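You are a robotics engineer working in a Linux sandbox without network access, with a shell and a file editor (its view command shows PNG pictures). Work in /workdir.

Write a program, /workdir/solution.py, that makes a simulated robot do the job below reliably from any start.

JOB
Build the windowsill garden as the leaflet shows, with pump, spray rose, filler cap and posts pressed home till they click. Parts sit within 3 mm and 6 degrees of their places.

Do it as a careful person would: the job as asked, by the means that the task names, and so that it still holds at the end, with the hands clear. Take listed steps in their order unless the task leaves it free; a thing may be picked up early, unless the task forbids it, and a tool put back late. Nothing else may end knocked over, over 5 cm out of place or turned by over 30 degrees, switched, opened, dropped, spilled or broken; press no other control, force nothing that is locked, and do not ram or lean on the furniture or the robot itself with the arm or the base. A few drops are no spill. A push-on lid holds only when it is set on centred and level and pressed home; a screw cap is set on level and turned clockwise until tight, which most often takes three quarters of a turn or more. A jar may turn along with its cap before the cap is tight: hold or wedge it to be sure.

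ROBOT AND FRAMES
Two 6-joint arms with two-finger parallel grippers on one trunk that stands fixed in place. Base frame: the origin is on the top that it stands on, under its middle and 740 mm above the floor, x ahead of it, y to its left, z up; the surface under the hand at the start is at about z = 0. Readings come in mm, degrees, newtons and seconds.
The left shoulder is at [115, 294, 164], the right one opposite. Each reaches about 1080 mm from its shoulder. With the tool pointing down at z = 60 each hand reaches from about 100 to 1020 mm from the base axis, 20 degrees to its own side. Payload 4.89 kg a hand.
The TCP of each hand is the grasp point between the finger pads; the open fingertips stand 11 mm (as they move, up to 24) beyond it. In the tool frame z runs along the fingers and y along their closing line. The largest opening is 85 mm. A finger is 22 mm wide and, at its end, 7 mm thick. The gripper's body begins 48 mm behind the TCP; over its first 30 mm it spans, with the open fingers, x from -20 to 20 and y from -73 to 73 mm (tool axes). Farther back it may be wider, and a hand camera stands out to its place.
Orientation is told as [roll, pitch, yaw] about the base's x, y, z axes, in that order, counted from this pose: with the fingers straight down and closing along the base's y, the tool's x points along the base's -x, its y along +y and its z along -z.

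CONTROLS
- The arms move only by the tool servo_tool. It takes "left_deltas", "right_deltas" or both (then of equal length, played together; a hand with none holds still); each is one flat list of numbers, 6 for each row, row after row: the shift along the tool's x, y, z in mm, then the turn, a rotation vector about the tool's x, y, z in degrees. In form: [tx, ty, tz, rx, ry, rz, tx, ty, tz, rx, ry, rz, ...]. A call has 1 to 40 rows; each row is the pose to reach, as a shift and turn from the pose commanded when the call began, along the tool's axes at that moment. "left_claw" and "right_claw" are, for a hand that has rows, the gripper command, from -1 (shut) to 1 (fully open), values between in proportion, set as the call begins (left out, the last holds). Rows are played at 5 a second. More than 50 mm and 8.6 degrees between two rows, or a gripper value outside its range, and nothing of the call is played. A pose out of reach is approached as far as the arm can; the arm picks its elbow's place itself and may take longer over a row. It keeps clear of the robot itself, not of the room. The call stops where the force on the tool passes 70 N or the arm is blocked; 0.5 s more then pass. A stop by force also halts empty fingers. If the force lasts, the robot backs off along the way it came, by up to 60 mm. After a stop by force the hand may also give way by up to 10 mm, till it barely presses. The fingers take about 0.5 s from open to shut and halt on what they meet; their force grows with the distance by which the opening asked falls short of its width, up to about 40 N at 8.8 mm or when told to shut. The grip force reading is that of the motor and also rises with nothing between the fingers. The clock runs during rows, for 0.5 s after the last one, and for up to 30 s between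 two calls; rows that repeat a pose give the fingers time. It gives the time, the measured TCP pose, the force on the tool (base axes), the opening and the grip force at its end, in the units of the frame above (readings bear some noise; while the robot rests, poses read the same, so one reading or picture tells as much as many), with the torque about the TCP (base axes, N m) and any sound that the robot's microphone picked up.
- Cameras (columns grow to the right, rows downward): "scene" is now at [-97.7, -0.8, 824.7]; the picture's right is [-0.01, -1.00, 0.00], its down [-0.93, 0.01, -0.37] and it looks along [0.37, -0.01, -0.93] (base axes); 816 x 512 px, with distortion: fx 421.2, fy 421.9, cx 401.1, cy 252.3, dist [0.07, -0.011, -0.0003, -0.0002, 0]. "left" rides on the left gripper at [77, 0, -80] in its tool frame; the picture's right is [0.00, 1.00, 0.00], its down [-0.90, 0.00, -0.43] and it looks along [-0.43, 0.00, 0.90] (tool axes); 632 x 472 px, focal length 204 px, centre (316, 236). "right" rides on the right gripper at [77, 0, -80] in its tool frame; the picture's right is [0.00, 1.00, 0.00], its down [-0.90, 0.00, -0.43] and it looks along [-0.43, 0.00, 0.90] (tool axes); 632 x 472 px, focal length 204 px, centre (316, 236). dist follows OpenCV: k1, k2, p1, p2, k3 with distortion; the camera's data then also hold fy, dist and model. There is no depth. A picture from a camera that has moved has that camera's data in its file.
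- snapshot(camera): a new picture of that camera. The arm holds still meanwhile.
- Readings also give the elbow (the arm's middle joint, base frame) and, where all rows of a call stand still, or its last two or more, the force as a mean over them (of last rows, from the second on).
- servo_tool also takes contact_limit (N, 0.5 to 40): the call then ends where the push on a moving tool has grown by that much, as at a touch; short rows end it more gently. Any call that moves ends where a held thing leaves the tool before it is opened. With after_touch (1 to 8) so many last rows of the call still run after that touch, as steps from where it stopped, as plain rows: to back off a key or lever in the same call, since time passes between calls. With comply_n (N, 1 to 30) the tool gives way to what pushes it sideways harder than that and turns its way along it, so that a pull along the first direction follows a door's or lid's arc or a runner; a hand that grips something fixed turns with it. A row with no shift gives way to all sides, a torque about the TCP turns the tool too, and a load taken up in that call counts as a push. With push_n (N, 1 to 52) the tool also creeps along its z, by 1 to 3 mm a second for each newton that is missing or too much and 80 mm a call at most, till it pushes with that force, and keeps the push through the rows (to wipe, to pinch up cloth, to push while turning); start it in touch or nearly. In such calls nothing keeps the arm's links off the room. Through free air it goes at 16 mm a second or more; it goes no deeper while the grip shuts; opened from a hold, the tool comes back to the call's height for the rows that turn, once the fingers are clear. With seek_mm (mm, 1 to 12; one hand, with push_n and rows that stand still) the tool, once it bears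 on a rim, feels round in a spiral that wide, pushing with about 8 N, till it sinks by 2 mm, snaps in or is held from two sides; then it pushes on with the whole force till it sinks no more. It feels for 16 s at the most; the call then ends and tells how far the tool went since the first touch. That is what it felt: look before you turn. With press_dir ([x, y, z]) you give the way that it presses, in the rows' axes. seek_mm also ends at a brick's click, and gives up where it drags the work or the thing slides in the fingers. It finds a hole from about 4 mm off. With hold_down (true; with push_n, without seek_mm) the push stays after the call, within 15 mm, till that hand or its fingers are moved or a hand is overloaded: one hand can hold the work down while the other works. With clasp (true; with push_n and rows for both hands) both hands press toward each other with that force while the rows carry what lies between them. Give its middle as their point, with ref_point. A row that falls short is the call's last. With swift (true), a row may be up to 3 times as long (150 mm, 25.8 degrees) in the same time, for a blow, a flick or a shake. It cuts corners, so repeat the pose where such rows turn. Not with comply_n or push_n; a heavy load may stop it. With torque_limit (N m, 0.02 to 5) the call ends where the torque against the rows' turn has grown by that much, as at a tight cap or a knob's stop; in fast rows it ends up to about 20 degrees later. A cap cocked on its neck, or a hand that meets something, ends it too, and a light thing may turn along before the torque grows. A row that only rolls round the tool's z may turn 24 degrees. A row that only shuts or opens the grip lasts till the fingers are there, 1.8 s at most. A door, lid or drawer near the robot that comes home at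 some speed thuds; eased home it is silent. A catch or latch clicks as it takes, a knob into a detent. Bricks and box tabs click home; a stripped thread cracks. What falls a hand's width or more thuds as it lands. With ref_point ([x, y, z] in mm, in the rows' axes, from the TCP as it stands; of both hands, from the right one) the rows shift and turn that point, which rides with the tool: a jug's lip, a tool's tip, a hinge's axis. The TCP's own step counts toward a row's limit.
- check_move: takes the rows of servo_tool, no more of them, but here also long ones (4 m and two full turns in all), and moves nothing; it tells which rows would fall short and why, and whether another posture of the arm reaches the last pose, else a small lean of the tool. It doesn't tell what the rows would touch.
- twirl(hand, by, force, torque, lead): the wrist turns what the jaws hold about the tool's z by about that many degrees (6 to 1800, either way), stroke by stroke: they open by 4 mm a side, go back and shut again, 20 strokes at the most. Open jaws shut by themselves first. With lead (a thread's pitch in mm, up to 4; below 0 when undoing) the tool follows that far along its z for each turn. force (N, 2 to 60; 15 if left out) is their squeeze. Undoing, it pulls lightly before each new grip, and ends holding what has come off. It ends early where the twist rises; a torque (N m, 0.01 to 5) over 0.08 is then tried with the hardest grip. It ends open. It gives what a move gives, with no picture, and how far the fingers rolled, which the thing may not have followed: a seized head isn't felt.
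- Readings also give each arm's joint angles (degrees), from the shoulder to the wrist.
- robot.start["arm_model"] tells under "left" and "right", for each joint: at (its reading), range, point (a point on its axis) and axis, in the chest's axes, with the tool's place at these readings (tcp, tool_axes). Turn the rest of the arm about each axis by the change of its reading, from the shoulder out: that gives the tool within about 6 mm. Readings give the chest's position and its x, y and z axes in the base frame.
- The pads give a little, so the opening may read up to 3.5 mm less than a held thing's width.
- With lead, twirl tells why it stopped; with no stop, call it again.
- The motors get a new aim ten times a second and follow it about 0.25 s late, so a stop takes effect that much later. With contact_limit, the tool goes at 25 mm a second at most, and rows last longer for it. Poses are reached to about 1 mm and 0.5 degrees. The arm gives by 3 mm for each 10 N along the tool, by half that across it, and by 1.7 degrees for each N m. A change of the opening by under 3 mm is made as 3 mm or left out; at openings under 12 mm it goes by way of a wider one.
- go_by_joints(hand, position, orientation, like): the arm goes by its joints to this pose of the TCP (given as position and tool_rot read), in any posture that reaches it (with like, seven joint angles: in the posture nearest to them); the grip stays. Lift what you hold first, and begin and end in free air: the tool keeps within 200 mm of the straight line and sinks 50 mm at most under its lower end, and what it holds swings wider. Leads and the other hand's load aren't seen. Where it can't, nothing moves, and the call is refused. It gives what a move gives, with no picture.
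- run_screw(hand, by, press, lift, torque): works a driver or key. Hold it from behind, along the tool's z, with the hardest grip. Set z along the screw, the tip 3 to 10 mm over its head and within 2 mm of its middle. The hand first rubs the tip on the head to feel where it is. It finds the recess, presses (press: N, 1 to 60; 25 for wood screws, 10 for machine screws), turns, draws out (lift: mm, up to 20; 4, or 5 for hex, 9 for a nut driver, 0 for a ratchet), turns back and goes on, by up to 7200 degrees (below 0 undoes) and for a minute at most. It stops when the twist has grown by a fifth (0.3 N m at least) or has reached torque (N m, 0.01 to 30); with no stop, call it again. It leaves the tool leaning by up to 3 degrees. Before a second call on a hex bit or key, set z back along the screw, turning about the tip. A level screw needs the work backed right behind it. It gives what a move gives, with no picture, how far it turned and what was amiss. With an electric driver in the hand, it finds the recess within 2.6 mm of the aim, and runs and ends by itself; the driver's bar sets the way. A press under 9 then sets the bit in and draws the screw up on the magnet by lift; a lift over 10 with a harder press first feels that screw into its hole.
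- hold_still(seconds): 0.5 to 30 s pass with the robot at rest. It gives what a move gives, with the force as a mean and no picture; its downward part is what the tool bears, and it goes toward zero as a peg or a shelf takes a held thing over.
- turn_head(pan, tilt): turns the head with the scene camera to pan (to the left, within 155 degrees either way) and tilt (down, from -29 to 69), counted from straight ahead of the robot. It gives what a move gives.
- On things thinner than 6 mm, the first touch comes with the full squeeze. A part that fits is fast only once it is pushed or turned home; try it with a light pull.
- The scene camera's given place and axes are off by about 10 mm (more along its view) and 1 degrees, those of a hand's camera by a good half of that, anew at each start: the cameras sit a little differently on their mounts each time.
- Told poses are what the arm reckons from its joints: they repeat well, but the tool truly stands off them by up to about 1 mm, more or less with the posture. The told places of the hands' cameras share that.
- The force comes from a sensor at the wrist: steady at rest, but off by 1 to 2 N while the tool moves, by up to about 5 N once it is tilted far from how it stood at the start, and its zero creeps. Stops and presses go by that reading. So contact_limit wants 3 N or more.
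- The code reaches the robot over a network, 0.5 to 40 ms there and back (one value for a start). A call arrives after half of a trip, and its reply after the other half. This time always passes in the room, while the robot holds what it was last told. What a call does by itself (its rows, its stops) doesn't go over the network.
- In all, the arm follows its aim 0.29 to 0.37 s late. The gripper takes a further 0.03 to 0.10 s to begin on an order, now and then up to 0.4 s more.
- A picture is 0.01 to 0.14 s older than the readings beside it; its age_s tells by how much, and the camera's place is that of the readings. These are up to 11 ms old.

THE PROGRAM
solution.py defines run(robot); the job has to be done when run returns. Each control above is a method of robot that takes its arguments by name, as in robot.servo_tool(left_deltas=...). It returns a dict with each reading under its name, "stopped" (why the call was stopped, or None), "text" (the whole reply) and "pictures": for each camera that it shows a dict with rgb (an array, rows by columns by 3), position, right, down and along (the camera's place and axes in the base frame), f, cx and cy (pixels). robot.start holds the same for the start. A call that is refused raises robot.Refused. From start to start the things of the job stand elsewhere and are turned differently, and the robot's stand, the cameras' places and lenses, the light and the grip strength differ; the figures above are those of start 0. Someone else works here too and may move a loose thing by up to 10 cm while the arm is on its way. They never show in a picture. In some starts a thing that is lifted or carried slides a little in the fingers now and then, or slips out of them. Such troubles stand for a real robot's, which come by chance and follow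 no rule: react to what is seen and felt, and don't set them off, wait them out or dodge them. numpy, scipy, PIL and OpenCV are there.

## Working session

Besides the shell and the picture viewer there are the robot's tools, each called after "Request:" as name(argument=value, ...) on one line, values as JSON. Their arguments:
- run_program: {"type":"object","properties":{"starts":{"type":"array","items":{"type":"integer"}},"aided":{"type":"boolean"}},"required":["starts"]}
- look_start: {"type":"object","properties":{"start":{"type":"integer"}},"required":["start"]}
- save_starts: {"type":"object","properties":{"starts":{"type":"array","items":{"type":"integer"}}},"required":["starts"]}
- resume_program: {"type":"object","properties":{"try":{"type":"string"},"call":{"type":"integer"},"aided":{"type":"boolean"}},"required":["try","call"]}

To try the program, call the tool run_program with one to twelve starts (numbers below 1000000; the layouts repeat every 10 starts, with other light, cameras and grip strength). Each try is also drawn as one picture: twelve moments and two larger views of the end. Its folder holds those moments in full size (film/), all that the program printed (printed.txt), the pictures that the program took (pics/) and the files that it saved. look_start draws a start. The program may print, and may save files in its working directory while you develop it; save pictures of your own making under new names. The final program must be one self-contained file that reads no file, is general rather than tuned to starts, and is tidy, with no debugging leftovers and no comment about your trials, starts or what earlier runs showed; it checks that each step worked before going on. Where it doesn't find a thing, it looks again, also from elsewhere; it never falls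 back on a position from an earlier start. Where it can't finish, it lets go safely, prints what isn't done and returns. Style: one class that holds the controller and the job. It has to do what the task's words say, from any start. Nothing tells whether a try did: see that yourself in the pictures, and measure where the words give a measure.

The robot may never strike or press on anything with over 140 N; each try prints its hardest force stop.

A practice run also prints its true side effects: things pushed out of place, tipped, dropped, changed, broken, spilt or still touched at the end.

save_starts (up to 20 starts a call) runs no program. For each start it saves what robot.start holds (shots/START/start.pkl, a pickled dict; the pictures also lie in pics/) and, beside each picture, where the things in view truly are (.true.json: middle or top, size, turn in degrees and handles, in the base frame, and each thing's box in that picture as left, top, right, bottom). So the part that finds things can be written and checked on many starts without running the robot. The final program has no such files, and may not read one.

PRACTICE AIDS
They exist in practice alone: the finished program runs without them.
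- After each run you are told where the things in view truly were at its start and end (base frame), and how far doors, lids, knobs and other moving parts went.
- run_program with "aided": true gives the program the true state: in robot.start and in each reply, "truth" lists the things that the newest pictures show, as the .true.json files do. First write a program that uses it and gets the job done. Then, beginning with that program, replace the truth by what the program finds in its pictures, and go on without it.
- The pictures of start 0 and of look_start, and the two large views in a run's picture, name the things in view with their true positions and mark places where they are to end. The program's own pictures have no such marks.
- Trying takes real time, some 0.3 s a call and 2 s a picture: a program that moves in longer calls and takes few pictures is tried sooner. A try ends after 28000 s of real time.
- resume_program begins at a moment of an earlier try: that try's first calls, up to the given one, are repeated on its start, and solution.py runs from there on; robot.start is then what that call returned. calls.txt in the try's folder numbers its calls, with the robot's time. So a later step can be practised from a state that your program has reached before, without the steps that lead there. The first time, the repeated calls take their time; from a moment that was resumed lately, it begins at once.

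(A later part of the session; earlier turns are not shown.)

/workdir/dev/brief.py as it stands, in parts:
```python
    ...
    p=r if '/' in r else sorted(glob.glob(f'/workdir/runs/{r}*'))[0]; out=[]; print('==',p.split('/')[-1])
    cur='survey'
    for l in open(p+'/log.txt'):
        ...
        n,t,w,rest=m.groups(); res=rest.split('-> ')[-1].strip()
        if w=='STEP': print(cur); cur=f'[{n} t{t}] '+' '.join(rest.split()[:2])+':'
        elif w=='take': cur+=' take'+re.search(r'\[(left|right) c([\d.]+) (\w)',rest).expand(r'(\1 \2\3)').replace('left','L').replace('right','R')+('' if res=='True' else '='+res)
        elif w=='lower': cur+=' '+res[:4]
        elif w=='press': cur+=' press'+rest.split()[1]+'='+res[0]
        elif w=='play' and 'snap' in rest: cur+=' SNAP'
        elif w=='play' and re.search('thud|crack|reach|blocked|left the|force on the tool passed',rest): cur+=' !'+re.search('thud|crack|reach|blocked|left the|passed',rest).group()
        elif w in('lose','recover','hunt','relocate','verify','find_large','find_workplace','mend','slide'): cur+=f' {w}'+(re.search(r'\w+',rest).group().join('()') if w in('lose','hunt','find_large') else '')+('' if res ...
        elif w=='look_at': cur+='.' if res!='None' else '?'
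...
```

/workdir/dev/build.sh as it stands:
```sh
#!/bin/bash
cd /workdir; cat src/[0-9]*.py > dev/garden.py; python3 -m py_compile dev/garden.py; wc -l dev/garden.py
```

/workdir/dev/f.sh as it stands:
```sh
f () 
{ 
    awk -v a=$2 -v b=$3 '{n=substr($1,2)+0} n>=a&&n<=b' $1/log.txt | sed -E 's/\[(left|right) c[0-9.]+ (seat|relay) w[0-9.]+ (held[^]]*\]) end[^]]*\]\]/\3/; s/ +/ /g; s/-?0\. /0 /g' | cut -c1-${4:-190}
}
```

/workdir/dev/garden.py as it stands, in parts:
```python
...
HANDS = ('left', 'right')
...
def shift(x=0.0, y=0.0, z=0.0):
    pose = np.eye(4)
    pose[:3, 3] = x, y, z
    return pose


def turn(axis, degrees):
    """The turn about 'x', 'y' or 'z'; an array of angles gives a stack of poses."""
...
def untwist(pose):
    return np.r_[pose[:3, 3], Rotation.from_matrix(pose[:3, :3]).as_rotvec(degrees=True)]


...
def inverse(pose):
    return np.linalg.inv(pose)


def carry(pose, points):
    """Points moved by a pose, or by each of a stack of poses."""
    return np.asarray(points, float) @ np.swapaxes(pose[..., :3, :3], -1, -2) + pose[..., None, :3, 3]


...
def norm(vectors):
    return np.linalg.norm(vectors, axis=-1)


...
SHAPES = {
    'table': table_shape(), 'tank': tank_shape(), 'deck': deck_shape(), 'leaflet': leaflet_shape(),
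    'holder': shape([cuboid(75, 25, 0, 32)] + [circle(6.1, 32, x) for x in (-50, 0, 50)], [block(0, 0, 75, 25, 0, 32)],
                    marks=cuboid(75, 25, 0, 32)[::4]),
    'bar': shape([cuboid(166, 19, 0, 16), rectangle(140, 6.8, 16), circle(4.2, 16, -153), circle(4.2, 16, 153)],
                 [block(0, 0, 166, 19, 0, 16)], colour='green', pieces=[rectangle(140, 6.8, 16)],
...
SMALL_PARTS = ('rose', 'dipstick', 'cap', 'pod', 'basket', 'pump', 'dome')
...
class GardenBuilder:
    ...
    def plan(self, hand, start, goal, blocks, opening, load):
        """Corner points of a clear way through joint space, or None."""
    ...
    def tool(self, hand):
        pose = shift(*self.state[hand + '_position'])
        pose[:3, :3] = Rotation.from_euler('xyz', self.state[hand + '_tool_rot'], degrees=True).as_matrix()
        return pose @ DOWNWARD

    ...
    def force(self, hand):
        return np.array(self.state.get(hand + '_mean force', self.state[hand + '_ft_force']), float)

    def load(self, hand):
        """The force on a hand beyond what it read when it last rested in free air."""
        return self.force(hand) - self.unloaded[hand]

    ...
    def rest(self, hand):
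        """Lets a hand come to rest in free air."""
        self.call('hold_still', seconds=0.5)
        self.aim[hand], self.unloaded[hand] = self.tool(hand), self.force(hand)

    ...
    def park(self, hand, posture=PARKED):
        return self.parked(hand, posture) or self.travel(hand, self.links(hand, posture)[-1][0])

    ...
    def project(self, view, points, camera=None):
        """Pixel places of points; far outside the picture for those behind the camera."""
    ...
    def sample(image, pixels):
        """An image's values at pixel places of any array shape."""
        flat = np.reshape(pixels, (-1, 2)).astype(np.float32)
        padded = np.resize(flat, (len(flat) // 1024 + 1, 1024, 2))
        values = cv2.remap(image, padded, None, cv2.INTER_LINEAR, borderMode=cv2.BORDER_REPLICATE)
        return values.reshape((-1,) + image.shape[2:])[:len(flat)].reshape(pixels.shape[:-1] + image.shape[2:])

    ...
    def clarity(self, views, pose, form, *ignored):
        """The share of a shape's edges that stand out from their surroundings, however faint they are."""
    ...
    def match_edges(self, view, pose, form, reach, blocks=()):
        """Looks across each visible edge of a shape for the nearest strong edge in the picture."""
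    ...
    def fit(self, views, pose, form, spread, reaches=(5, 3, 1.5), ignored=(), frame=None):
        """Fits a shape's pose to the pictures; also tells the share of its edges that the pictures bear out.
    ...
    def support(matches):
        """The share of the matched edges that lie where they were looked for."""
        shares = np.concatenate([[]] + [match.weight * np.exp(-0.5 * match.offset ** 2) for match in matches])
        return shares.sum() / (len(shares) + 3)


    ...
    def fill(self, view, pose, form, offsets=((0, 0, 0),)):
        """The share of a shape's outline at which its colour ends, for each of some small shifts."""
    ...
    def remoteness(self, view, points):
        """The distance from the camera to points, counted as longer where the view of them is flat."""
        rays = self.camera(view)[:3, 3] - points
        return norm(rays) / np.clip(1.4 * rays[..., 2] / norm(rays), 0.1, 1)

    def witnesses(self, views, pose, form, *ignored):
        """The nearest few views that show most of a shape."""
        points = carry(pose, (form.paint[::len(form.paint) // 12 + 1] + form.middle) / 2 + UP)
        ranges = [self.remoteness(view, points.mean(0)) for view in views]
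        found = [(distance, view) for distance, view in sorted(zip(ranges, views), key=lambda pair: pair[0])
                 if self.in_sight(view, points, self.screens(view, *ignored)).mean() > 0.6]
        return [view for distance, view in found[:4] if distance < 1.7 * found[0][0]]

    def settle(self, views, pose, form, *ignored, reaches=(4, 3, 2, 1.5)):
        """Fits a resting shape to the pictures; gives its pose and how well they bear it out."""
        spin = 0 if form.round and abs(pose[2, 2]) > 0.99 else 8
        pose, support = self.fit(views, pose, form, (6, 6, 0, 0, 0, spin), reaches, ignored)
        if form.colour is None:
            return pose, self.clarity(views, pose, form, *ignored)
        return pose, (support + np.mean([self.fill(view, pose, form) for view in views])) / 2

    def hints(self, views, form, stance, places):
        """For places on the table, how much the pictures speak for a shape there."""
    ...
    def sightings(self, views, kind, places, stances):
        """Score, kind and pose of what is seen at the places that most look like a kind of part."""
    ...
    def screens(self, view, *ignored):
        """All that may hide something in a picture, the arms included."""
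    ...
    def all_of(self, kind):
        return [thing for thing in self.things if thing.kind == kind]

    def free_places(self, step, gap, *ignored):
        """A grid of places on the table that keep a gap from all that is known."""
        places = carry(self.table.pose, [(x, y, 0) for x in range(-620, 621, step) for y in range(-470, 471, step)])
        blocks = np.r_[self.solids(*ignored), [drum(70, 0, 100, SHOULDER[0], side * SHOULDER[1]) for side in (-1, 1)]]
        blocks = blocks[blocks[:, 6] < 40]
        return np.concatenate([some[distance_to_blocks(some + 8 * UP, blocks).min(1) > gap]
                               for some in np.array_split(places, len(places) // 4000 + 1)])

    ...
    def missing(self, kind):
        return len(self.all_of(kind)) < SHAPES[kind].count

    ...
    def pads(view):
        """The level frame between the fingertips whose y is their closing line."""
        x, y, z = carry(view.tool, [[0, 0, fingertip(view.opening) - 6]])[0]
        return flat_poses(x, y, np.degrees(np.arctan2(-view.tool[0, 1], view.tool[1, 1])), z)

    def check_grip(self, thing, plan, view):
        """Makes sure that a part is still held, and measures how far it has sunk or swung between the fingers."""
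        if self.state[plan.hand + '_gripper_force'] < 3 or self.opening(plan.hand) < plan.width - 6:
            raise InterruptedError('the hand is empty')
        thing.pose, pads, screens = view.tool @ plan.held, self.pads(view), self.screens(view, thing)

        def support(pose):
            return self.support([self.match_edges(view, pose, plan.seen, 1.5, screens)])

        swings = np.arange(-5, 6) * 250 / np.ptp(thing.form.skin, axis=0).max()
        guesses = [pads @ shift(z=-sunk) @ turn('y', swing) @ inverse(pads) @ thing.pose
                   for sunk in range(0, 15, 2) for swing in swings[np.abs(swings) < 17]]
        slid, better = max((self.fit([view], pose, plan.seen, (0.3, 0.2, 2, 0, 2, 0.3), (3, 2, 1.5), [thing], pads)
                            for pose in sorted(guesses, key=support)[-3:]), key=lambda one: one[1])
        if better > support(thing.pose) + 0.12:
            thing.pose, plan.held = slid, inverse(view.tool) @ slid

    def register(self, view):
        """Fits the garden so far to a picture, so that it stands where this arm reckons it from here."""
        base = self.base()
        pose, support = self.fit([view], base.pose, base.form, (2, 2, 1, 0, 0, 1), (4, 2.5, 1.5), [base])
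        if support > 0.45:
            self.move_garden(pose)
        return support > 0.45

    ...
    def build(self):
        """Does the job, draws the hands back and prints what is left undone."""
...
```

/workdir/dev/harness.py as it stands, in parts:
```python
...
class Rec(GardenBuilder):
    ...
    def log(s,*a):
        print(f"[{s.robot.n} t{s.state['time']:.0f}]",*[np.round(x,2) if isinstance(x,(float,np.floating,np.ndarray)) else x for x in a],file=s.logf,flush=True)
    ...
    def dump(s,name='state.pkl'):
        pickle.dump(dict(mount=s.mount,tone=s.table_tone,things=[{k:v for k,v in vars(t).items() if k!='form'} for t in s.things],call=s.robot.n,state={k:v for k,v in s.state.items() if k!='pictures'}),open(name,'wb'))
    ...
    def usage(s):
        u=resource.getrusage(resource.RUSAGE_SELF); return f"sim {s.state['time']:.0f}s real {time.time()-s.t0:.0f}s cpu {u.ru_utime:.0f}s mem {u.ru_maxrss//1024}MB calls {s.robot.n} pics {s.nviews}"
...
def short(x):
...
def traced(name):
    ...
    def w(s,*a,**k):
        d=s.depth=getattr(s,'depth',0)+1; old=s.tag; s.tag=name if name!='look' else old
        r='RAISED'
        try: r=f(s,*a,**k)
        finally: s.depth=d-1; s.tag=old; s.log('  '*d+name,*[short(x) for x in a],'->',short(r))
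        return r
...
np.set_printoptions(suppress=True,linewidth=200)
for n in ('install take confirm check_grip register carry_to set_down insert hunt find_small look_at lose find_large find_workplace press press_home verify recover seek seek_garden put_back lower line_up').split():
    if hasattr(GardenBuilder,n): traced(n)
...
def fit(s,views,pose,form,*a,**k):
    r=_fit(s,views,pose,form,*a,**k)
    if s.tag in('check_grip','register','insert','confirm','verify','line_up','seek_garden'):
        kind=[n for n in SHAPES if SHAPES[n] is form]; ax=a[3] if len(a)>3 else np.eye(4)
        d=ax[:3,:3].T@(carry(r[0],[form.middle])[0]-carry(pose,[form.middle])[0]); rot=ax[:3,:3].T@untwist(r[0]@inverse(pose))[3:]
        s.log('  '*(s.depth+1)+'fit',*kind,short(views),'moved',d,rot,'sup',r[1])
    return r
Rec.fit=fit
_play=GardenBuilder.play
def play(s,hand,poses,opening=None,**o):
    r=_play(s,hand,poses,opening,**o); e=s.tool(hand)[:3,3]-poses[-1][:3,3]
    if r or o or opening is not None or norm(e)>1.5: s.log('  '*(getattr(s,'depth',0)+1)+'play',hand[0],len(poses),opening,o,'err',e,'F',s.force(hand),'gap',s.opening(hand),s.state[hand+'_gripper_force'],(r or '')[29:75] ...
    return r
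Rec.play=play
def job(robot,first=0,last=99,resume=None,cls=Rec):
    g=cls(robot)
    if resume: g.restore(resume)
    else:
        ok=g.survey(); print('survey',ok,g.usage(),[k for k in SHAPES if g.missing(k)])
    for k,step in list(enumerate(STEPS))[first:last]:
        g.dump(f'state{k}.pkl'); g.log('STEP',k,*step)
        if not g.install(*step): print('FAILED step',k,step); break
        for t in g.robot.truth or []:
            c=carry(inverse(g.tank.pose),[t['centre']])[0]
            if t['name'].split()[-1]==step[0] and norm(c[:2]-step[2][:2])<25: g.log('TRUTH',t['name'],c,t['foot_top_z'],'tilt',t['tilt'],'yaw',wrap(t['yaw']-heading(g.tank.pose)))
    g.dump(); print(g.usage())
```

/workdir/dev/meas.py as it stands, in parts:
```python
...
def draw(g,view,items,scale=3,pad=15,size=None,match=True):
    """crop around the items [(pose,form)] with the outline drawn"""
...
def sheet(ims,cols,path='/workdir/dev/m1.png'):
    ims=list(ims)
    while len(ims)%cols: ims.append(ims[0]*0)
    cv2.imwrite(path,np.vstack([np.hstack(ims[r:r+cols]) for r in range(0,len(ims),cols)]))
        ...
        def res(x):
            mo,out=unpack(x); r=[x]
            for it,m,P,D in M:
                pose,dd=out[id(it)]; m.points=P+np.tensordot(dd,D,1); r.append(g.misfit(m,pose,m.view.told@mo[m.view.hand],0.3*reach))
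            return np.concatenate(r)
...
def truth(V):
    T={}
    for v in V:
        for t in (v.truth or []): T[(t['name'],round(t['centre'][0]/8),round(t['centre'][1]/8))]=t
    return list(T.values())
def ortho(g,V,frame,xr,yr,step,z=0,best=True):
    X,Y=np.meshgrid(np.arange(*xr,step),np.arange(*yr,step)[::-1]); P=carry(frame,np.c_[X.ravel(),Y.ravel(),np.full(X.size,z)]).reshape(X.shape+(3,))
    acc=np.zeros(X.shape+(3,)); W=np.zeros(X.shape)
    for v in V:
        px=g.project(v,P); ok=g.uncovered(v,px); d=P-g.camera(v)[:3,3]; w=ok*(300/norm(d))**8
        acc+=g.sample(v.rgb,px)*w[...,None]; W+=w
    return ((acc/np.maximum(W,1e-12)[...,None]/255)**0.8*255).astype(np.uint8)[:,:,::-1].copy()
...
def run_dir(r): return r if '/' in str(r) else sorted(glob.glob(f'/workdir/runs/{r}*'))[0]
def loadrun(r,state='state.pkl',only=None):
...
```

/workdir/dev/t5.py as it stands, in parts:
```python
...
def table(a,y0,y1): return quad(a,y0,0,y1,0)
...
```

```bash
cd /workdir && python3 - <<'E'
p='src/70_handle.py'
s=open(p).read(); a=s.index("        swings = np.arange(-5, 6)"); b=s.index("    def register(self")
s=s[:a]+'''        # Only on a long, level part does the camera tell a swing from a slide.
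        swing = 2.0 * (thing.kind in ('deck', 'bar'))
        guesses = [pads @ shift(z=-sunk) @ turn('y', angle) @ inverse(pads) @ thing.pose
                   for sunk in range(0, 15, 2) for angle in np.arange(-5 * swing, 5 * swing + 1)]
        slid, better = max((self.fit([view], pose, plan.seen, (0.3, 0.2, 2, 0, swing, 0.3), (3, 2, 1.5), [thing], pads)
                            for pose in sorted(guesses, key=support)[-3:]), key=lambda one: one[1])
        moved = norm(carry(slid, thing.form.skin) - carry(thing.pose, thing.form.skin)).max()
        if moved > 2 and better > support(thing.pose) + 0.12:
            thing.pose, plan.held = slid, inverse(view.tool) @ slid

'''+s[b:]
open(p,'w').write(s)
h='dev/harness.py'; s=open(h).read()
s=s.replace("if s.tag in('check_grip','register'","if s.tag in('note_grip','register'").replace("install take confirm check_grip","install take confirm note_grip")
s=s.replace("_play=GardenBuilder.play","""def check_grip(s,thing,plan,view):
    before=view.tool@plan.held; GardenBuilder.check_grip(s,thing,plan,view); f=thing.form
    dm=s.pads(view)[:3,:3].T@(carry(thing.pose,[f.middle])-carry(before,[f.middle]))[0]
    sup=[s.support([s.match_edges(view,p,plan.seen,1.5,s.screens(view,thing))]) for p in(before,thing.pose)]
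    s.log('  '*(s.depth+1)+'check_grip',short(view),np.array(sup))
    if norm(dm)>0.01: s.log('NOTE slid',dm.round(1),round(norm(untwist(thing.pose@inverse(before))[3:]),1))
Rec.check_grip=check_grip
_play=GardenBuilder.play""")
s=s.replace("'err',e,'F',s.force(hand)","'err',e,'F',s.load(hand)").replace("s.tag=name if name!='look' else old","s.tag=name")
s=s.replace("    g.dump(); print(g.usage())","    for h in HANDS: g.park(h)\n    g.dump(); print(g.usage())")
open(h,'w').write(s)
b='dev/brief.py'; s=open(b).read()
s=s.replace("""elif w=='press': cur+=' press'+rest.split()[1]+'='+res[0]""","""elif w=='press': cur+=' press'+rest.split()[1]+'='+res[0]+f'({F})'
        elif w=='verify': cur+=f' ver{sup}'+'=F'*(res!='True')""")
s=s.replace("""        if w=='STEP':""","""        if w=='play' and ' F [' in rest: F=round(float(rest.split(' F [')[1].split(']')[0].split()[2]))
        if w=='fit' and rest.split()[0] in cur.split(':')[0] and 'sup' in rest: sup=(sup if lastw=='fit' and sup else '') or rest.split('sup ')[1].strip()[1:]
        lastw=w
        if w=='STEP':""").replace("    cur='survey'","    cur='survey'; F=sup=lastw=''")
s=s.replace("'relocate','verify','find_large'","'seek','seek_garden','put_back','find_large'")
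s=s.replace("""cur+=' | '+re.sub(r'\\s+',' ',rest.split('[',1)[1].strip())""","""c=[float(x) for x in re.findall(r'-?[\\d.]+',rest.split('[',1)[1])]; cur+=f' | {c[0]:.0f},{c[1]:.0f} z{c[3]:.0f}'+(f' tilt{c[5]}' if c[5] else '')""")
open(b,'w').write(s)
E
dev/build.sh; cd dev; OMP_NUM_THREADS=1 python3 t19.py 013_start13 013_start0 013_start5 | tr ';' '\n' | grep SLID
python3 -m pyflakes garden.py 2>/dev/null | head
```

```text
1644 dev/garden.py
 pump n64 25>70SLID0.2,-4.3/0.0 55 53
 pod n62 70 73 69>83SLID-0.5,2.4/0.0
```

```bash
cd /workdir && python3 - <<'E'
p='src/70_handle.py'
s=open(p).read()
s=s.replace('''        moved = norm(carry(slid, thing.form.skin) - carry(thing.pose, thing.form.skin)).max()
        if moved > 2 and better > support(thing.pose) + 0.12:''','''        sunk = (carry(thing.pose, thing.form.skin) - carry(slid, thing.form.skin))[:, 2].max()
        if sunk > 2 and better > support(thing.pose) + 0.12:''')
open(p,'w').write(s)
E
dev/build.sh
```

```text
1644 dev/garden.py
```

Request:
run_program(starts=[21,22,24,26], aided=true)

```text
start 21: the program crashed; ended at 333 s after 139 calls; force stops 0; side effects: sill pump is still touched; picture: runs/014_start21/film.png
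truly, at the start (base frame, mm): planting deck middle [471.0, -466.0, 16.0], turned 96.0 degrees; slotted basket middle [772.0, 80.0, 23.0], turned -33.0 degrees; cress pod middle [1015.0, 17.0, 32.0], turned -67.0 degrees; growing dome middle [405.0, 54.0, 22.0], turned 66.0 degrees; slotted basket middle [851.0, -140.0, 23.0], turned 179.0 degrees; cress pod middle [1082.0, -123.0, 32.0], turned 118.0 degrees; growing dome middle [550.0, -2.0, 22.0], turned -162.0 degrees; slotted basket middle [754.0, -70.0, 23.0], turned -52.0 degrees; cress pod middle [865.0, -224.0, 32.0], turned -68.0 degrees; growing dome middle [289.0, -388.0, 22.0], turned -118.0 degrees; slotted basket middle [928.0, -65.0, 23.0], turned 126.0 degrees; cress pod middle [1010.0, -111.0, 32.0], turned 18.0 degrees; growing dome middle [263.0, -72.0, 22.0], turned -9.0 degrees; dipstick middle [154.0, -44.0, 35.0], turned -80.0 degrees; lamp bar middle [133.0, -241.0, 8.0], turned -5.0 degrees; small pump middle [787.0, -225.0, 16.0], turned -38.0 degrees
truly, at the end (base frame, mm): planting deck middle [471.0, -466.0, 16.0], turned 96.0 degrees; slotted basket middle [772.0, 80.0, 23.0], turned -33.0 degrees; cress pod middle [1015.0, 17.0, 32.0], turned -67.0 degrees; growing dome middle [405.0, 54.0, 22.0], turned 66.0 degrees; slotted basket middle [851.0, -140.0, 23.0], turned 179.0 degrees; cress pod middle [1082.0, -123.0, 32.0], turned 118.0 degrees; growing dome middle [550.0, -2.0, 22.0], turned -162.0 degrees; slotted basket middle [754.0, -70.0, 23.0], turned -52.0 degrees; cress pod middle [865.0, -224.0, 32.0], turned -68.0 degrees; growing dome middle [289.0, -388.0, 22.0], turned -118.0 degrees; slotted basket middle [928.0, -65.0, 23.0], turned 126.0 degrees; cress pod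 middle [1010.0, -111.0, 32.0], turned 18.0 degrees; growing dome middle [263.0, -72.0, 22.0], turned -9.0 degrees; dipstick middle [154.0, -44.0, 35.0], turned -80.0 degrees; lamp bar middle [133.0, -241.0, 8.0], turned -5.0 degrees; small pump middle [515.0, -181.0, 108.0], turned 174.0 degrees
vey True sim 217s real 336s cpu 99s mem 437MB calls 77 pics 23 []
Traceback (most recent call last):
  File "solution.py", line 3, in run
    def run(robot): job(robot)
                    ~~~^^^^^^^
  File "/workdir/dev/harness.py", line 85, in job
    if not g.install(*step): print('FAILED step',k,step); break
           ~~~~~~~~~^^^^^^^
  File "/workdir/dev/harness.py", line 49, in w
    try: r=f(s,*a,**k)
           ~^^^^^^^^^^
  File "/workdir/dev/garden.py", line 1620, in install
    elif self.insert(thing, plan, host):
         ~~~~~~~~~~~^^^^^^^^^^^^^^^^^^^
  File "/workdir/dev/harness.py", line 49, in w
    try: r=f(s,*a,**k)
           ~^^^^^^^^^^
  File "/workdir/dev/garden.py", line 1561, in insert
    tool = self.line_up(thing, plan, host, seat)
  File "/workdir/dev/harness.py", line 49, in w
    try: r=f(s,*a,**k)
           ~^^^^^^^^^^
  File "/workdir/dev/garden.py", line 1459, in line_up
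    self.check_grip(thing, plan, view)
    ~~~~~~~~~~~~~~~^^^^^^^^^^^^^^^^^^^
  File "/workdir/dev/harness.py", line 66, in check_grip
    before=view.tool@plan.held; GardenBuilder.check_grip(s,thing,plan,view); f=thing.form
                                ~~~~~~~~~~~~~~~~~~~~~~~~^^^^^^^^^^^^^^^^^^^
  File "/workdir/dev/garden.py", line 1442, in check_grip
    slid, better = max((self.fit([view], pose, plan.seen, (0.3, 0.2, 2, 0, swing, 0.3), (3, 2, 1.5), [thing], pads)
                   ~~~^^^^^^^^^^^^^^^^^^^^^^^^^^^^^^^^^^^^^^^^^^^^^^^^^^^^^^^^^^^^^^^^^^^^^^^^^^^^^^^^^^^^^^^^^^^^^
  File "/workdir/dev/garden.py", line 1442, in <genexpr>
    slid, better = max((self.fit([view], pose, plan.seen, (0.3, 0.2, 2, 0, swing, 0.3), (3, 2, 1.5), [thing], pads)
                        ~~~~~~~~^^^^^^^^^^^^^^^^^^^^^^^^^^^^^^^^^^^^^^^^^^^^^^^^^^^^^^^^^^^^^^^^^^^^^^^^^^^^^^^^^^^
  File "/workdir/dev/harness.py", line 61, in fit
    d=ax[:3,:3].T@(carry(r[0],[form.middle])[0]-carry(pose,[form.middle])[0]); rot=ax[:3,:3].T@untwist(r[0]@inverse(pose))[3:]
                               ^^^^^^^^^^^
AttributeError: 'types.SimpleNamespace' object has no attribute 'middle'

start 22: the program crashed; ended at 496 s after 167 calls; force stops 0; side effects: sill pump is still touched; picture: runs/014_start22/film.png
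truly, at the start (base frame, mm): planting deck middle [435.0, -94.0, 16.0], turned -139.0 degrees; slotted basket middle [265.0, 351.0, 23.0], turned 19.0 degrees; cress pod middle [470.0, 204.0, 32.0], turned -8.0 degrees; growing dome middle [108.0, 206.0, 22.0], turned 66.0 degrees; slotted basket middle [195.0, 271.0, 23.0], turned -10.0 degrees; cress pod middle [530.0, 255.0, 32.0], turned -16.0 degrees; growing dome middle [-121.0, -148.0, 22.0], turned 133.0 degrees; slotted basket middle [365.0, 282.0, 23.0], turned -35.0 degrees; cress pod middle [557.0, 180.0, 32.0], turned -124.0 degrees; growing dome middle [225.0, 161.0, 22.0], turned -66.0 degrees; slotted basket middle [469.0, 366.0, 23.0], turned 145.0 degrees; cress pod middle [562.0, 331.0, 32.0], turned 41.0 degrees; growing dome middle [193.0, -201.0, 22.0], turned 150.0 degrees; dipstick middle [141.0, 125.0, 35.0], turned 142.0 degrees; lamp bar middle [-7.0, -181.0, 8.0], turned -51.0 degrees; spray rose middle [519.0, 544.0, 13.0], turned 177.0 degrees
truly, at the end (base frame, mm): planting deck middle [435.0, -94.0, 16.0], turned -139.0 degrees; slotted basket middle [265.0, 351.0, 23.0], turned 19.0 degrees; cress pod middle [470.0, 204.0, 32.0], turned -8.0 degrees; growing dome middle [108.0, 206.0, 22.0], turned 66.0 degrees; slotted basket middle [195.0, 271.0, 23.0], turned -10.0 degrees; cress pod middle [530.0, 255.0, 32.0], turned -16.0 degrees; growing dome middle [-121.0, -148.0, 22.0], turned 133.0 degrees; slotted basket middle [365.0, 282.0, 23.0], turned -35.0 degrees; cress pod middle [557.0, 180.0, 32.0], turned -124.0 degrees; growing dome middle [225.0, 161.0, 22.0], turned -66.0 degrees; slotted basket middle [469.0, 366.0, 23.0], turned 145.0 degrees; cress pod middle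 [562.0, 331.0, 32.0], turned 41.0 degrees; growing dome middle [193.0, -201.0, 22.0], turned 150.0 degrees; dipstick middle [141.0, 125.0, 35.0], turned 142.0 degrees; lamp bar middle [-7.0, -181.0, 8.0], turned -51.0 degrees; small pump middle [303.0, 57.0, 103.0], turned -142.0 degrees
2s real 538s cpu 125s mem 537MB calls 124 pics 36 ['cap', 'dome']
Traceback (most recent call last):
  File "solution.py", line 3, in run
    def run(robot): job(robot)
                    ~~~^^^^^^^
  File "/workdir/dev/harness.py", line 85, in job
    if not g.install(*step): print('FAILED step',k,step); break
           ~~~~~~~~~^^^^^^^
  File "/workdir/dev/harness.py", line 49, in w
    try: r=f(s,*a,**k)
           ~^^^^^^^^^^
  File "/workdir/dev/garden.py", line 1620, in install
    elif self.insert(thing, plan, host):
         ~~~~~~~~~~~^^^^^^^^^^^^^^^^^^^
  File "/workdir/dev/harness.py", line 49, in w
    try: r=f(s,*a,**k)
           ~^^^^^^^^^^
  File "/workdir/dev/garden.py", line 1561, in insert
    tool = self.line_up(thing, plan, host, seat)
  File "/workdir/dev/harness.py", line 49, in w
    try: r=f(s,*a,**k)
           ~^^^^^^^^^^
  File "/workdir/dev/garden.py", line 1459, in line_up
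    self.check_grip(thing, plan, view)
    ~~~~~~~~~~~~~~~^^^^^^^^^^^^^^^^^^^
  File "/workdir/dev/harness.py", line 66, in check_grip
    before=view.tool@plan.held; GardenBuilder.check_grip(s,thing,plan,view); f=thing.form
                                ~~~~~~~~~~~~~~~~~~~~~~~~^^^^^^^^^^^^^^^^^^^
  File "/workdir/dev/garden.py", line 1442, in check_grip
    slid, better = max((self.fit([view], pose, plan.seen, (0.3, 0.2, 2, 0, swing, 0.3), (3, 2, 1.5), [thing], pads)
                   ~~~^^^^^^^^^^^^^^^^^^^^^^^^^^^^^^^^^^^^^^^^^^^^^^^^^^^^^^^^^^^^^^^^^^^^^^^^^^^^^^^^^^^^^^^^^^^^^
  File "/workdir/dev/garden.py", line 1442, in <genexpr>
    slid, better = max((self.fit([view], pose, plan.seen, (0.3, 0.2, 2, 0, swing, 0.3), (3, 2, 1.5), [thing], pads)
                        ~~~~~~~~^^^^^^^^^^^^^^^^^^^^^^^^^^^^^^^^^^^^^^^^^^^^^^^^^^^^^^^^^^^^^^^^^^^^^^^^^^^^^^^^^^^
  File "/workdir/dev/harness.py", line 61, in fit
    d=ax[:3,:3].T@(carry(r[0],[form.middle])[0]-carry(pose,[form.middle])[0]); rot=ax[:3,:3].T@untwist(r[0]@inverse(pose))[3:]
                               ^^^^^^^^^^^
AttributeError: 'types.SimpleNamespace' object has no attribute 'middle'

start 24: the program crashed; ended at 351 s after 145 calls; force stops 0; side effects: sill pump is still touched; picture: runs/014_start24/film.png
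truly, at the start (base frame, mm): planting deck middle [406.0, -96.0, 16.0], turned -121.0 degrees; slotted basket middle [271.0, 243.0, 23.0], turned 84.0 degrees; cress pod middle [424.0, 397.0, 32.0], turned 178.0 degrees; growing dome middle [211.0, -190.0, 22.0], turned -147.0 degrees; slotted basket middle [445.0, 606.0, 23.0], turned -77.0 degrees; cress pod middle [559.0, 432.0, 32.0], turned 21.0 degrees; growing dome middle [-46.0, -319.0, 22.0], turned 163.0 degrees; slotted basket middle [379.0, 341.0, 23.0], turned 37.0 degrees; cress pod middle [234.0, 328.0, 32.0], turned 95.0 degrees; growing dome middle [160.0, 210.0, 22.0], turned 126.0 degrees; slotted basket middle [660.0, 501.0, 23.0], turned -52.0 degrees; cress pod middle [345.0, 465.0, 32.0], turned -3.0 degrees; growing dome middle [105.0, 111.0, 22.0], turned -61.0 degrees; dipstick middle [16.0, 94.0, 35.0], turned -147.0 degrees; lamp bar middle [93.0, -299.0, 8.0], turned 140.0 degrees; small pump middle [626.0, 356.0, 16.0], turned 96.0 degrees
truly, at the end (base frame, mm): planting deck middle [406.0, -96.0, 16.0], turned -121.0 degrees; slotted basket middle [271.0, 243.0, 23.0], turned 84.0 degrees; cress pod middle [424.0, 397.0, 32.0], turned 178.0 degrees; growing dome middle [211.0, -190.0, 22.0], turned -147.0 degrees; slotted basket middle [445.0, 606.0, 23.0], turned -77.0 degrees; cress pod middle [559.0, 432.0, 32.0], turned 21.0 degrees; growing dome middle [-46.0, -319.0, 22.0], turned 163.0 degrees; slotted basket middle [379.0, 341.0, 23.0], turned 37.0 degrees; cress pod middle [234.0, 328.0, 32.0], turned 95.0 degrees; growing dome middle [160.0, 210.0, 22.0], turned 126.0 degrees; slotted basket middle [660.0, 501.0, 23.0], turned -52.0 degrees; cress pod middle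 [345.0, 465.0, 32.0], turned -3.0 degrees; growing dome middle [105.0, 111.0, 22.0], turned -61.0 degrees; dipstick middle [16.0, 94.0, 35.0], turned -147.0 degrees; lamp bar middle [93.0, -299.0, 8.0], turned 140.0 degrees; small pump middle [306.0, 89.0, 109.0], turned 48.0 degrees
vey True sim 214s real 334s cpu 87s mem 441MB calls 77 pics 23 []
Traceback (most recent call last):
  File "solution.py", line 3, in run
    def run(robot): job(robot)
                    ~~~^^^^^^^
  File "/workdir/dev/harness.py", line 85, in job
    if not g.install(*step): print('FAILED step',k,step); break
           ~~~~~~~~~^^^^^^^
  File "/workdir/dev/harness.py", line 49, in w
    try: r=f(s,*a,**k)
           ~^^^^^^^^^^
  File "/workdir/dev/garden.py", line 1620, in install
    elif self.insert(thing, plan, host):
         ~~~~~~~~~~~^^^^^^^^^^^^^^^^^^^
  File "/workdir/dev/harness.py", line 49, in w
    try: r=f(s,*a,**k)
           ~^^^^^^^^^^
  File "/workdir/dev/garden.py", line 1561, in insert
    tool = self.line_up(thing, plan, host, seat)
  File "/workdir/dev/harness.py", line 49, in w
    try: r=f(s,*a,**k)
           ~^^^^^^^^^^
  File "/workdir/dev/garden.py", line 1459, in line_up
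    self.check_grip(thing, plan, view)
    ~~~~~~~~~~~~~~~^^^^^^^^^^^^^^^^^^^
  File "/workdir/dev/harness.py", line 66, in check_grip
    before=view.tool@plan.held; GardenBuilder.check_grip(s,thing,plan,view); f=thing.form
                                ~~~~~~~~~~~~~~~~~~~~~~~~^^^^^^^^^^^^^^^^^^^
  File "/workdir/dev/garden.py", line 1442, in check_grip
    slid, better = max((self.fit([view], pose, plan.seen, (0.3, 0.2, 2, 0, swing, 0.3), (3, 2, 1.5), [thing], pads)
                   ~~~^^^^^^^^^^^^^^^^^^^^^^^^^^^^^^^^^^^^^^^^^^^^^^^^^^^^^^^^^^^^^^^^^^^^^^^^^^^^^^^^^^^^^^^^^^^^^
  File "/workdir/dev/garden.py", line 1442, in <genexpr>
    slid, better = max((self.fit([view], pose, plan.seen, (0.3, 0.2, 2, 0, swing, 0.3), (3, 2, 1.5), [thing], pads)
                        ~~~~~~~~^^^^^^^^^^^^^^^^^^^^^^^^^^^^^^^^^^^^^^^^^^^^^^^^^^^^^^^^^^^^^^^^^^^^^^^^^^^^^^^^^^^
  File "/workdir/dev/harness.py", line 61, in fit
    d=ax[:3,:3].T@(carry(r[0],[form.middle])[0]-carry(pose,[form.middle])[0]); rot=ax[:3,:3].T@untwist(r[0]@inverse(pose))[3:]
                               ^^^^^^^^^^^
AttributeError: 'types.SimpleNamespace' object has no attribute 'middle'

start 26: the program crashed; ended at 552 s after 198 calls; force stops 0; side effects: sill pump is still touched; picture: runs/014_start26/film.png
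truly, at the start (base frame, mm): planting deck middle [364.0, -97.0, 16.0], turned -133.0 degrees; slotted basket middle [221.0, 259.0, 23.0], turned 8.0 degrees; cress pod middle [654.0, 361.0, 32.0], turned 14.0 degrees; growing dome middle [156.0, -158.0, 22.0], turned 60.0 degrees; slotted basket middle [292.0, 406.0, 23.0], turned -45.0 degrees; cress pod middle [494.0, 378.0, 32.0], turned 106.0 degrees; growing dome middle [-75.0, -62.0, 22.0], turned -40.0 degrees; slotted basket middle [430.0, 331.0, 23.0], turned 131.0 degrees; cress pod middle [517.0, 463.0, 32.0], turned -74.0 degrees; growing dome middle [-38.0, 94.0, 22.0], turned -19.0 degrees; slotted basket middle [575.0, 294.0, 23.0], turned -140.0 degrees; cress pod middle [479.0, 263.0, 32.0], turned -17.0 degrees; growing dome middle [98.0, -253.0, 22.0], turned 75.0 degrees; dipstick middle [118.0, 177.0, 35.0], turned -47.0 degrees; lamp bar middle [-176.0, -189.0, 8.0], turned -80.0 degrees; spray rose middle [561.0, 511.0, 13.0], turned 160.0 degrees
truly, at the end (base frame, mm): planting deck middle [364.0, -97.0, 16.0], turned -133.0 degrees; slotted basket middle [221.0, 259.0, 23.0], turned 8.0 degrees; cress pod middle [654.0, 361.0, 32.0], turned 14.0 degrees; growing dome middle [156.0, -158.0, 22.0], turned 60.0 degrees; slotted basket middle [292.0, 406.0, 23.0], turned -45.0 degrees; cress pod middle [494.0, 378.0, 32.0], turned 106.0 degrees; growing dome middle [-75.0, -62.0, 22.0], turned -40.0 degrees; slotted basket middle [430.0, 331.0, 23.0], turned 131.0 degrees; cress pod middle [517.0, 463.0, 32.0], turned -74.0 degrees; growing dome middle [-38.0, 94.0, 22.0], turned -19.0 degrees; slotted basket middle [575.0, 294.0, 23.0], turned -140.0 degrees; cress pod middle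 [479.0, 263.0, 32.0], turned -17.0 degrees; growing dome middle [98.0, -253.0, 22.0], turned 75.0 degrees; dipstick middle [118.0, 177.0, 35.0], turned -47.0 degrees; lamp bar middle [-176.0, -189.0, 8.0], turned -80.0 degrees; small pump middle [253.0, 93.0, 105.0], turned 39.0 degrees
e sim 394s real 500s cpu 110s mem 468MB calls 124 pics 34 ['cap']
Traceback (most recent call last):
  File "solution.py", line 3, in run
    def run(robot): job(robot)
                    ~~~^^^^^^^
  File "/workdir/dev/harness.py", line 85, in job
    if not g.install(*step): print('FAILED step',k,step); break
           ~~~~~~~~~^^^^^^^
  File "/workdir/dev/harness.py", line 49, in w
    try: r=f(s,*a,**k)
           ~^^^^^^^^^^
  File "/workdir/dev/garden.py", line 1620, in install
    elif self.insert(thing, plan, host):
         ~~~~~~~~~~~^^^^^^^^^^^^^^^^^^^
  File "/workdir/dev/harness.py", line 49, in w
    try: r=f(s,*a,**k)
           ~^^^^^^^^^^
  File "/workdir/dev/garden.py", line 1561, in insert
    tool = self.line_up(thing, plan, host, seat)
  File "/workdir/dev/harness.py", line 49, in w
    try: r=f(s,*a,**k)
           ~^^^^^^^^^^
  File "/workdir/dev/garden.py", line 1459, in line_up
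    self.check_grip(thing, plan, view)
    ~~~~~~~~~~~~~~~^^^^^^^^^^^^^^^^^^^
  File "/workdir/dev/harness.py", line 66, in check_grip
    before=view.tool@plan.held; GardenBuilder.check_grip(s,thing,plan,view); f=thing.form
                                ~~~~~~~~~~~~~~~~~~~~~~~~^^^^^^^^^^^^^^^^^^^
  File "/workdir/dev/garden.py", line 1442, in check_grip
    slid, better = max((self.fit([view], pose, plan.seen, (0.3, 0.2, 2, 0, swing, 0.3), (3, 2, 1.5), [thing], pads)
                   ~~~^^^^^^^^^^^^^^^^^^^^^^^^^^^^^^^^^^^^^^^^^^^^^^^^^^^^^^^^^^^^^^^^^^^^^^^^^^^^^^^^^^^^^^^^^^^^^
  File "/workdir/dev/garden.py", line 1442, in <genexpr>
    slid, better = max((self.fit([view], pose, plan.seen, (0.3, 0.2, 2, 0, swing, 0.3), (3, 2, 1.5), [thing], pads)
                        ~~~~~~~~^^^^^^^^^^^^^^^^^^^^^^^^^^^^^^^^^^^^^^^^^^^^^^^^^^^^^^^^^^^^^^^^^^^^^^^^^^^^^^^^^^^
  File "/workdir/dev/harness.py", line 61, in fit
    d=ax[:3,:3].T@(carry(r[0],[form.middle])[0]-carry(pose,[form.middle])[0]); rot=ax[:3,:3].T@untwist(r[0]@inverse(pose))[3:]
                               ^^^^^^^^^^^
AttributeError: 'types.SimpleNamespace' object has no attribute 'middle'
```

```bash
cd /workdir && python3 - <<'E'
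h='dev/harness.py'; s=open(h).read()
s=s.replace("    if s.tag in('note_grip'","    if hasattr(form,'middle') and s.tag in('note_grip'")
s=s.replace("def job(robot,first=0,last=99,resume=None,cls=Rec):\n    g=cls(robot)\n","""def job(robot,*a,**k):
    import traceback
    try: job_(robot,*a,**k)
    except Exception as e:
        traceback.print_exc(file=open('crash.txt','w')); print('CRASH',repr(e)[:150])
def job_(robot,first=0,last=99,resume=None,cls=Rec):
    g=cls(robot)
""")
open(h,'w').write(s)
E
python3 dev/brief.py 014_start21 014_start22 014_start24 014_start26; cd dev; export OMP_NUM_THREADS=1; cat > t20.py <<'E'
from meas import *
ims=[]
for run in sys.argv[1:]:
    g,V=loadrun(run,'state0.pkl',only=lambda v:v.index<40); n=pickle.load(open(run_dir(run)+'/state0.pkl','rb'))['call']; V=[v for v in V if v.call<=n]
    for t in truth(V):
        kind=t['name'].split()[-1]; kind={'post':'post'}.get(kind,kind)
        if kind in SMALL_PARTS and not any(norm(carry(x.pose,[x.form.middle])[0,:2]-t['centre'][:2])<10 for x in g.all_of(kind)):
            f=SHAPES[kind]; pose=shift(*t['centre'][:2]); W=g.witnesses(V,pose,f); print(run,kind,t['centre'],[(v.index,round(g.remoteness(v,pose[:3,3]))) for v in W])
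            if W:
                p,s=g.settle(W,pose,f); print('  ',p[:2,3].round(1),round(s,2),[g.fill(v,p,f).round(2) for v in W] if f.colour else '', 'hint',g.hints(V,f,np.eye(4),p[None,:3,3]).round(2))
                ims+=[draw(g,v,[(p,f)],size=(200,200),pad=20) for v in W[:3]]
    print([k for k in SHAPES if g.missing(k)],[t.pose[:2,3].round() for t in g.all_of('dome')])
if ims: sheet(ims,6)
E
python3 t20.py 014_start22 014_start26
```

```text
== 014_start21
survey find_workplace=T find_large(holder)=<.......... find_large(bar)=<..... hunt(rose)
[77 t217] 0 pump: take(R 22.1r) carry_to=RAISED lose(pump) recover. hunt(pump) seek take(R 17.4r) -2.6 take(R 2.5s) insert=RAISED
== 014_start22
survey find_workplace=T find_large(holder)=<.......... find_large(bar)=<.................. hunt(rose)
[124 t402] 0 pump: take(L 17.8r) 0.97 take(L 2.9s) insert=RAISED
== 014_start24
survey find_workplace=T find_large(holder)=<.......... find_large(bar)=<..... hunt(rose)
[77 t214] 0 pump: take(L 22.1r) 0.42 take(L 19.1r) -1.3 take(L 3.0s) insert=RAISED
== 014_start26
survey find_workplace=T find_large(holder)=<.......... find_large(bar)=<........ !reach........ hunt(rose)
[124 t394] 0 pump: !reach take(L 27.6r)=False take(R 28.4r) <slid [ 0.3  0.1 -2.4] 0.0> 0.83 take(L 18.7r) carry_to=RAISED lose(pump) recover. hunt(pump) seek take(L 4.2s) insert=RAISED
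014_start22 dome [-121.0, -148.0, 22.0] [(24, 245)]
   [-119.6 -146.6] 0.51  hint [0.32]
['cap', 'dome'] [array([225., 160.]), array([109., 206.]), array([ 193., -200.])]
['cap'] [array([ 156., -158.]), array([-39.,  94.]), array([  99., -253.]), array([-75., -62.])]
```

```bash
cd /workdir/runs; . ../dev/f.sh; for r in 014_start21 014_start26; do grep -B3 -A12 "left the tool" $r/replies.txt | grep -E "^#|position|stopped|heard" | cut -c1-130 | head -5; grep -B2 -A4 "carry_to.*RAISED" $r/log.txt | sed -E 's/ +/ /g' | cut -c1-170 | head -5; done; cd ../dev; export OMP_NUM_THREADS=1; cat > t21.py <<'E'
from meas import *
ims=[]
for run in sys.argv[1:]:
    g,V=loadrun(run,'state0.pkl',only=lambda v:v.index<40); n=pickle.load(open(run_dir(run)+'/state0.pkl','rb'))['call']; V=[v for v in V if v.call<=n]
    ims.append(ortho(g,V,g.table.pose,(-625,625),(-476,476),2.0))
    P=g.free_places(5,6); f=SHAPES['cap']; h=g.hints(V,f,np.eye(4),P); print(run,h.max(),P[h.argmax()],[(round(s,2),k,p[:2,3].round()) for s,k,p in g.sightings(V,'cap',P,f.stances[:1])])
sheet(ims,2)
E
python3 t21.py 014_start22 014_start26
```

```text
chest position: [0.1, -0.0, 164.1]
stopped in row 19 (right hand): the held thing left the tool; the commanded pose is now the measured one
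# 94 servo_tool {'right_deltas': (4, [-0.5581, 0.093, -53.297, -0.0, 0.0, -0.0])} 
left_position: [335.6, 400.2, 532.0]
right_position: [506.3, 272.3, 170.3]
[90 t246] note_grip <pump [ 801.3 -207.5 14.8]> [right c22.1 relay w44 held[ 17.9 -0.1 -15.1 69.2 -69.3 -69.3] end[482. 303. 15.]] v25 -> None
[92 t250] take <pump [ 801.3 -207.5 14.8]> [right c22.1 relay w44 held[ 17.9 -0.1 -15.1 69.2 -69.3 -69.3] end[482. 303. 15.]] -> True
[93 t254] carry_to <pump [ 801.3 -207.5 14.8]> [right c22.1 relay w44 held[ 17.9 -0.1 -15.1 69.2 -69.3 -69.3] end[482. 303. 15.]] -> RAISED
[93 t254] lose <pump [506.6 272.3 0. ]> -> None
[95 t257] play r 3 85.0 {} err [-0.3 -0.11 0.37] F [ 0.19 -0.07 1.06] gap 85.2 0.0 
heard: thud
stopped in row 23 (left hand): the held thing left the tool; the commanded pose is now the measured one
# 177 servo_tool {'left_deltas': (3, [26.0069, -0.1305, -14.9541, 0.0, 0.0, 0.0])} 
left_position: [-336.4, 136.7, 243.6]
right_position: [335.4, -401.3, 531.8]
[173 t502] note_grip <pump [-391.6 131.6 15.8]> [left c18.7 relay w44 held[ 16.4 0.1 -24.6 46.9 -46.5 -80.8] end[-322. 138. 0.]] v41 -> None
[175 t506] take <pump [-391.6 131.6 15.8]> [left c18.7 relay w44 held[ 16.4 0.1 -24.6 46.9 -46.5 -80.8] end[-322. 138. 0.]] -> True
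[176 t511] carry_to <pump [-391.6 131.6 15.8]> [left c18.7 relay w44 held[ 16.4 0.1 -24.6 46.9 -46.5 -80.8] end[-322. 138. 0.]] -> RAISED
[176 t511] lose <pump [-335.9 136.9 0. ]> -> None
[178 t514] play l 3 85.0 {} err [-0.38 -0.29 -0.2 ] F [ 0.38 -0.81 -0.29] gap 85.1 0.0 
014_start22 0.5956215843877002 [663.26135085 249.00217696   0.        ] [(np.float64(0.56), 'cap', array([653., 256.])), (np.float64(0.36), 'pod', array([ 121., -523.])), (np.float64(0.81), 'pod', array([530., 255.]))]
014_start26 0.6252155121841507 [423.18903015 516.97262234   0.        ] [(np.float64(0.54), 'cap', array([412., 523.])), (np.float64(0.52), 'pod', array([648., 349.]))]
```

View /workdir/dev/m1.png

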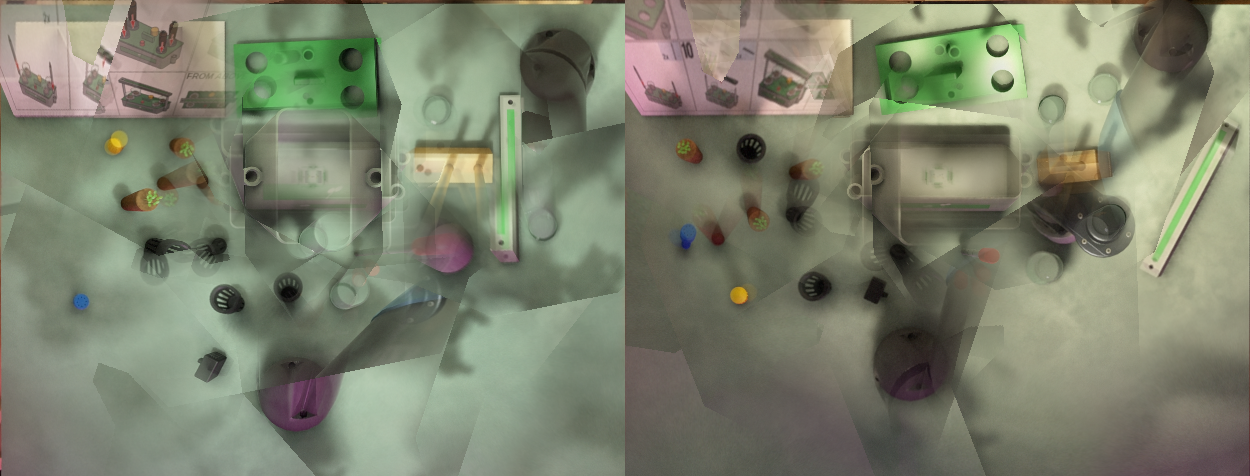

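```bash
cd /workdir/dev; export OMP_NUM_THREADS=1; cat > t22.py <<'E'
from meas import *
ims=[]
for run,kind,xy in (('014_start22','cap',(653,256)),('014_start26','cap',(412,523)),('014_start22','dome',(-121,-148))):
    g,V=loadrun(run,'state0.pkl',only=lambda v:v.index<40); n=pickle.load(open(run_dir(run)+'/state0.pkl','rb'))['call']; V=[v for v in V if v.call<=n]
    f=SHAPES[kind]; W=g.witnesses(V,shift(*xy),f); p,s=g.settle(W,shift(*xy),f); print(run,kind,round(s,2),g.table_tone)
    for v in W[:3]:
        c=g.sample(v.rgb,g.project(v,carry(p,[[0,0,17]])))[0]; t=np.log(c+12.)-g.table_tone[v.hand]
        print('  ',v.index,c,np.round([t[0]-t[1],t[2]-(t[0]+t[1])/2],2),g.fill(v,p,f).round(2) if f.colour else '',round(g.fit([v],p,f,(.1,.1,0,0,0,0),(1.5,))[1],2)); ims.append(draw(g,v,[(p,f)],size=(200,200),pad=20))
sheet(ims,len(ims))
E
python3 t22.py
```

```text
014_start22 cap 0.56 {'left': array([-0.03066921,  0.10161389, -0.07206636], dtype=float32), 'right': array([-0.01187649,  0.10688429, -0.09109288], dtype=float32)}
   25 [238 212  43] [ 0.24 -1.35] [0.51] 0.88
   20 [208 162  14] [ 0.35 -1.88] [0.05] 0.83
014_start26 cap 0.55 {'left': array([ 0.06354012,  0.07229229, -0.13864386], dtype=float32), 'right': array([ 0.06057148,  0.08725774, -0.15043716], dtype=float32)}
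   22 [197 147  14] [ 0.28 -1.74] [0.41] 0.74
   23 [179 123  14] [ 0.36 -1.61] [0.24] 0.8
014_start22 dome 0.51 {'left': array([-0.03066921,  0.10161389, -0.07206636], dtype=float32), 'right': array([-0.01187649,  0.10688429, -0.09109288], dtype=float32)}
   24 [124 149 118] [-0.05  0.01]  0.48
```

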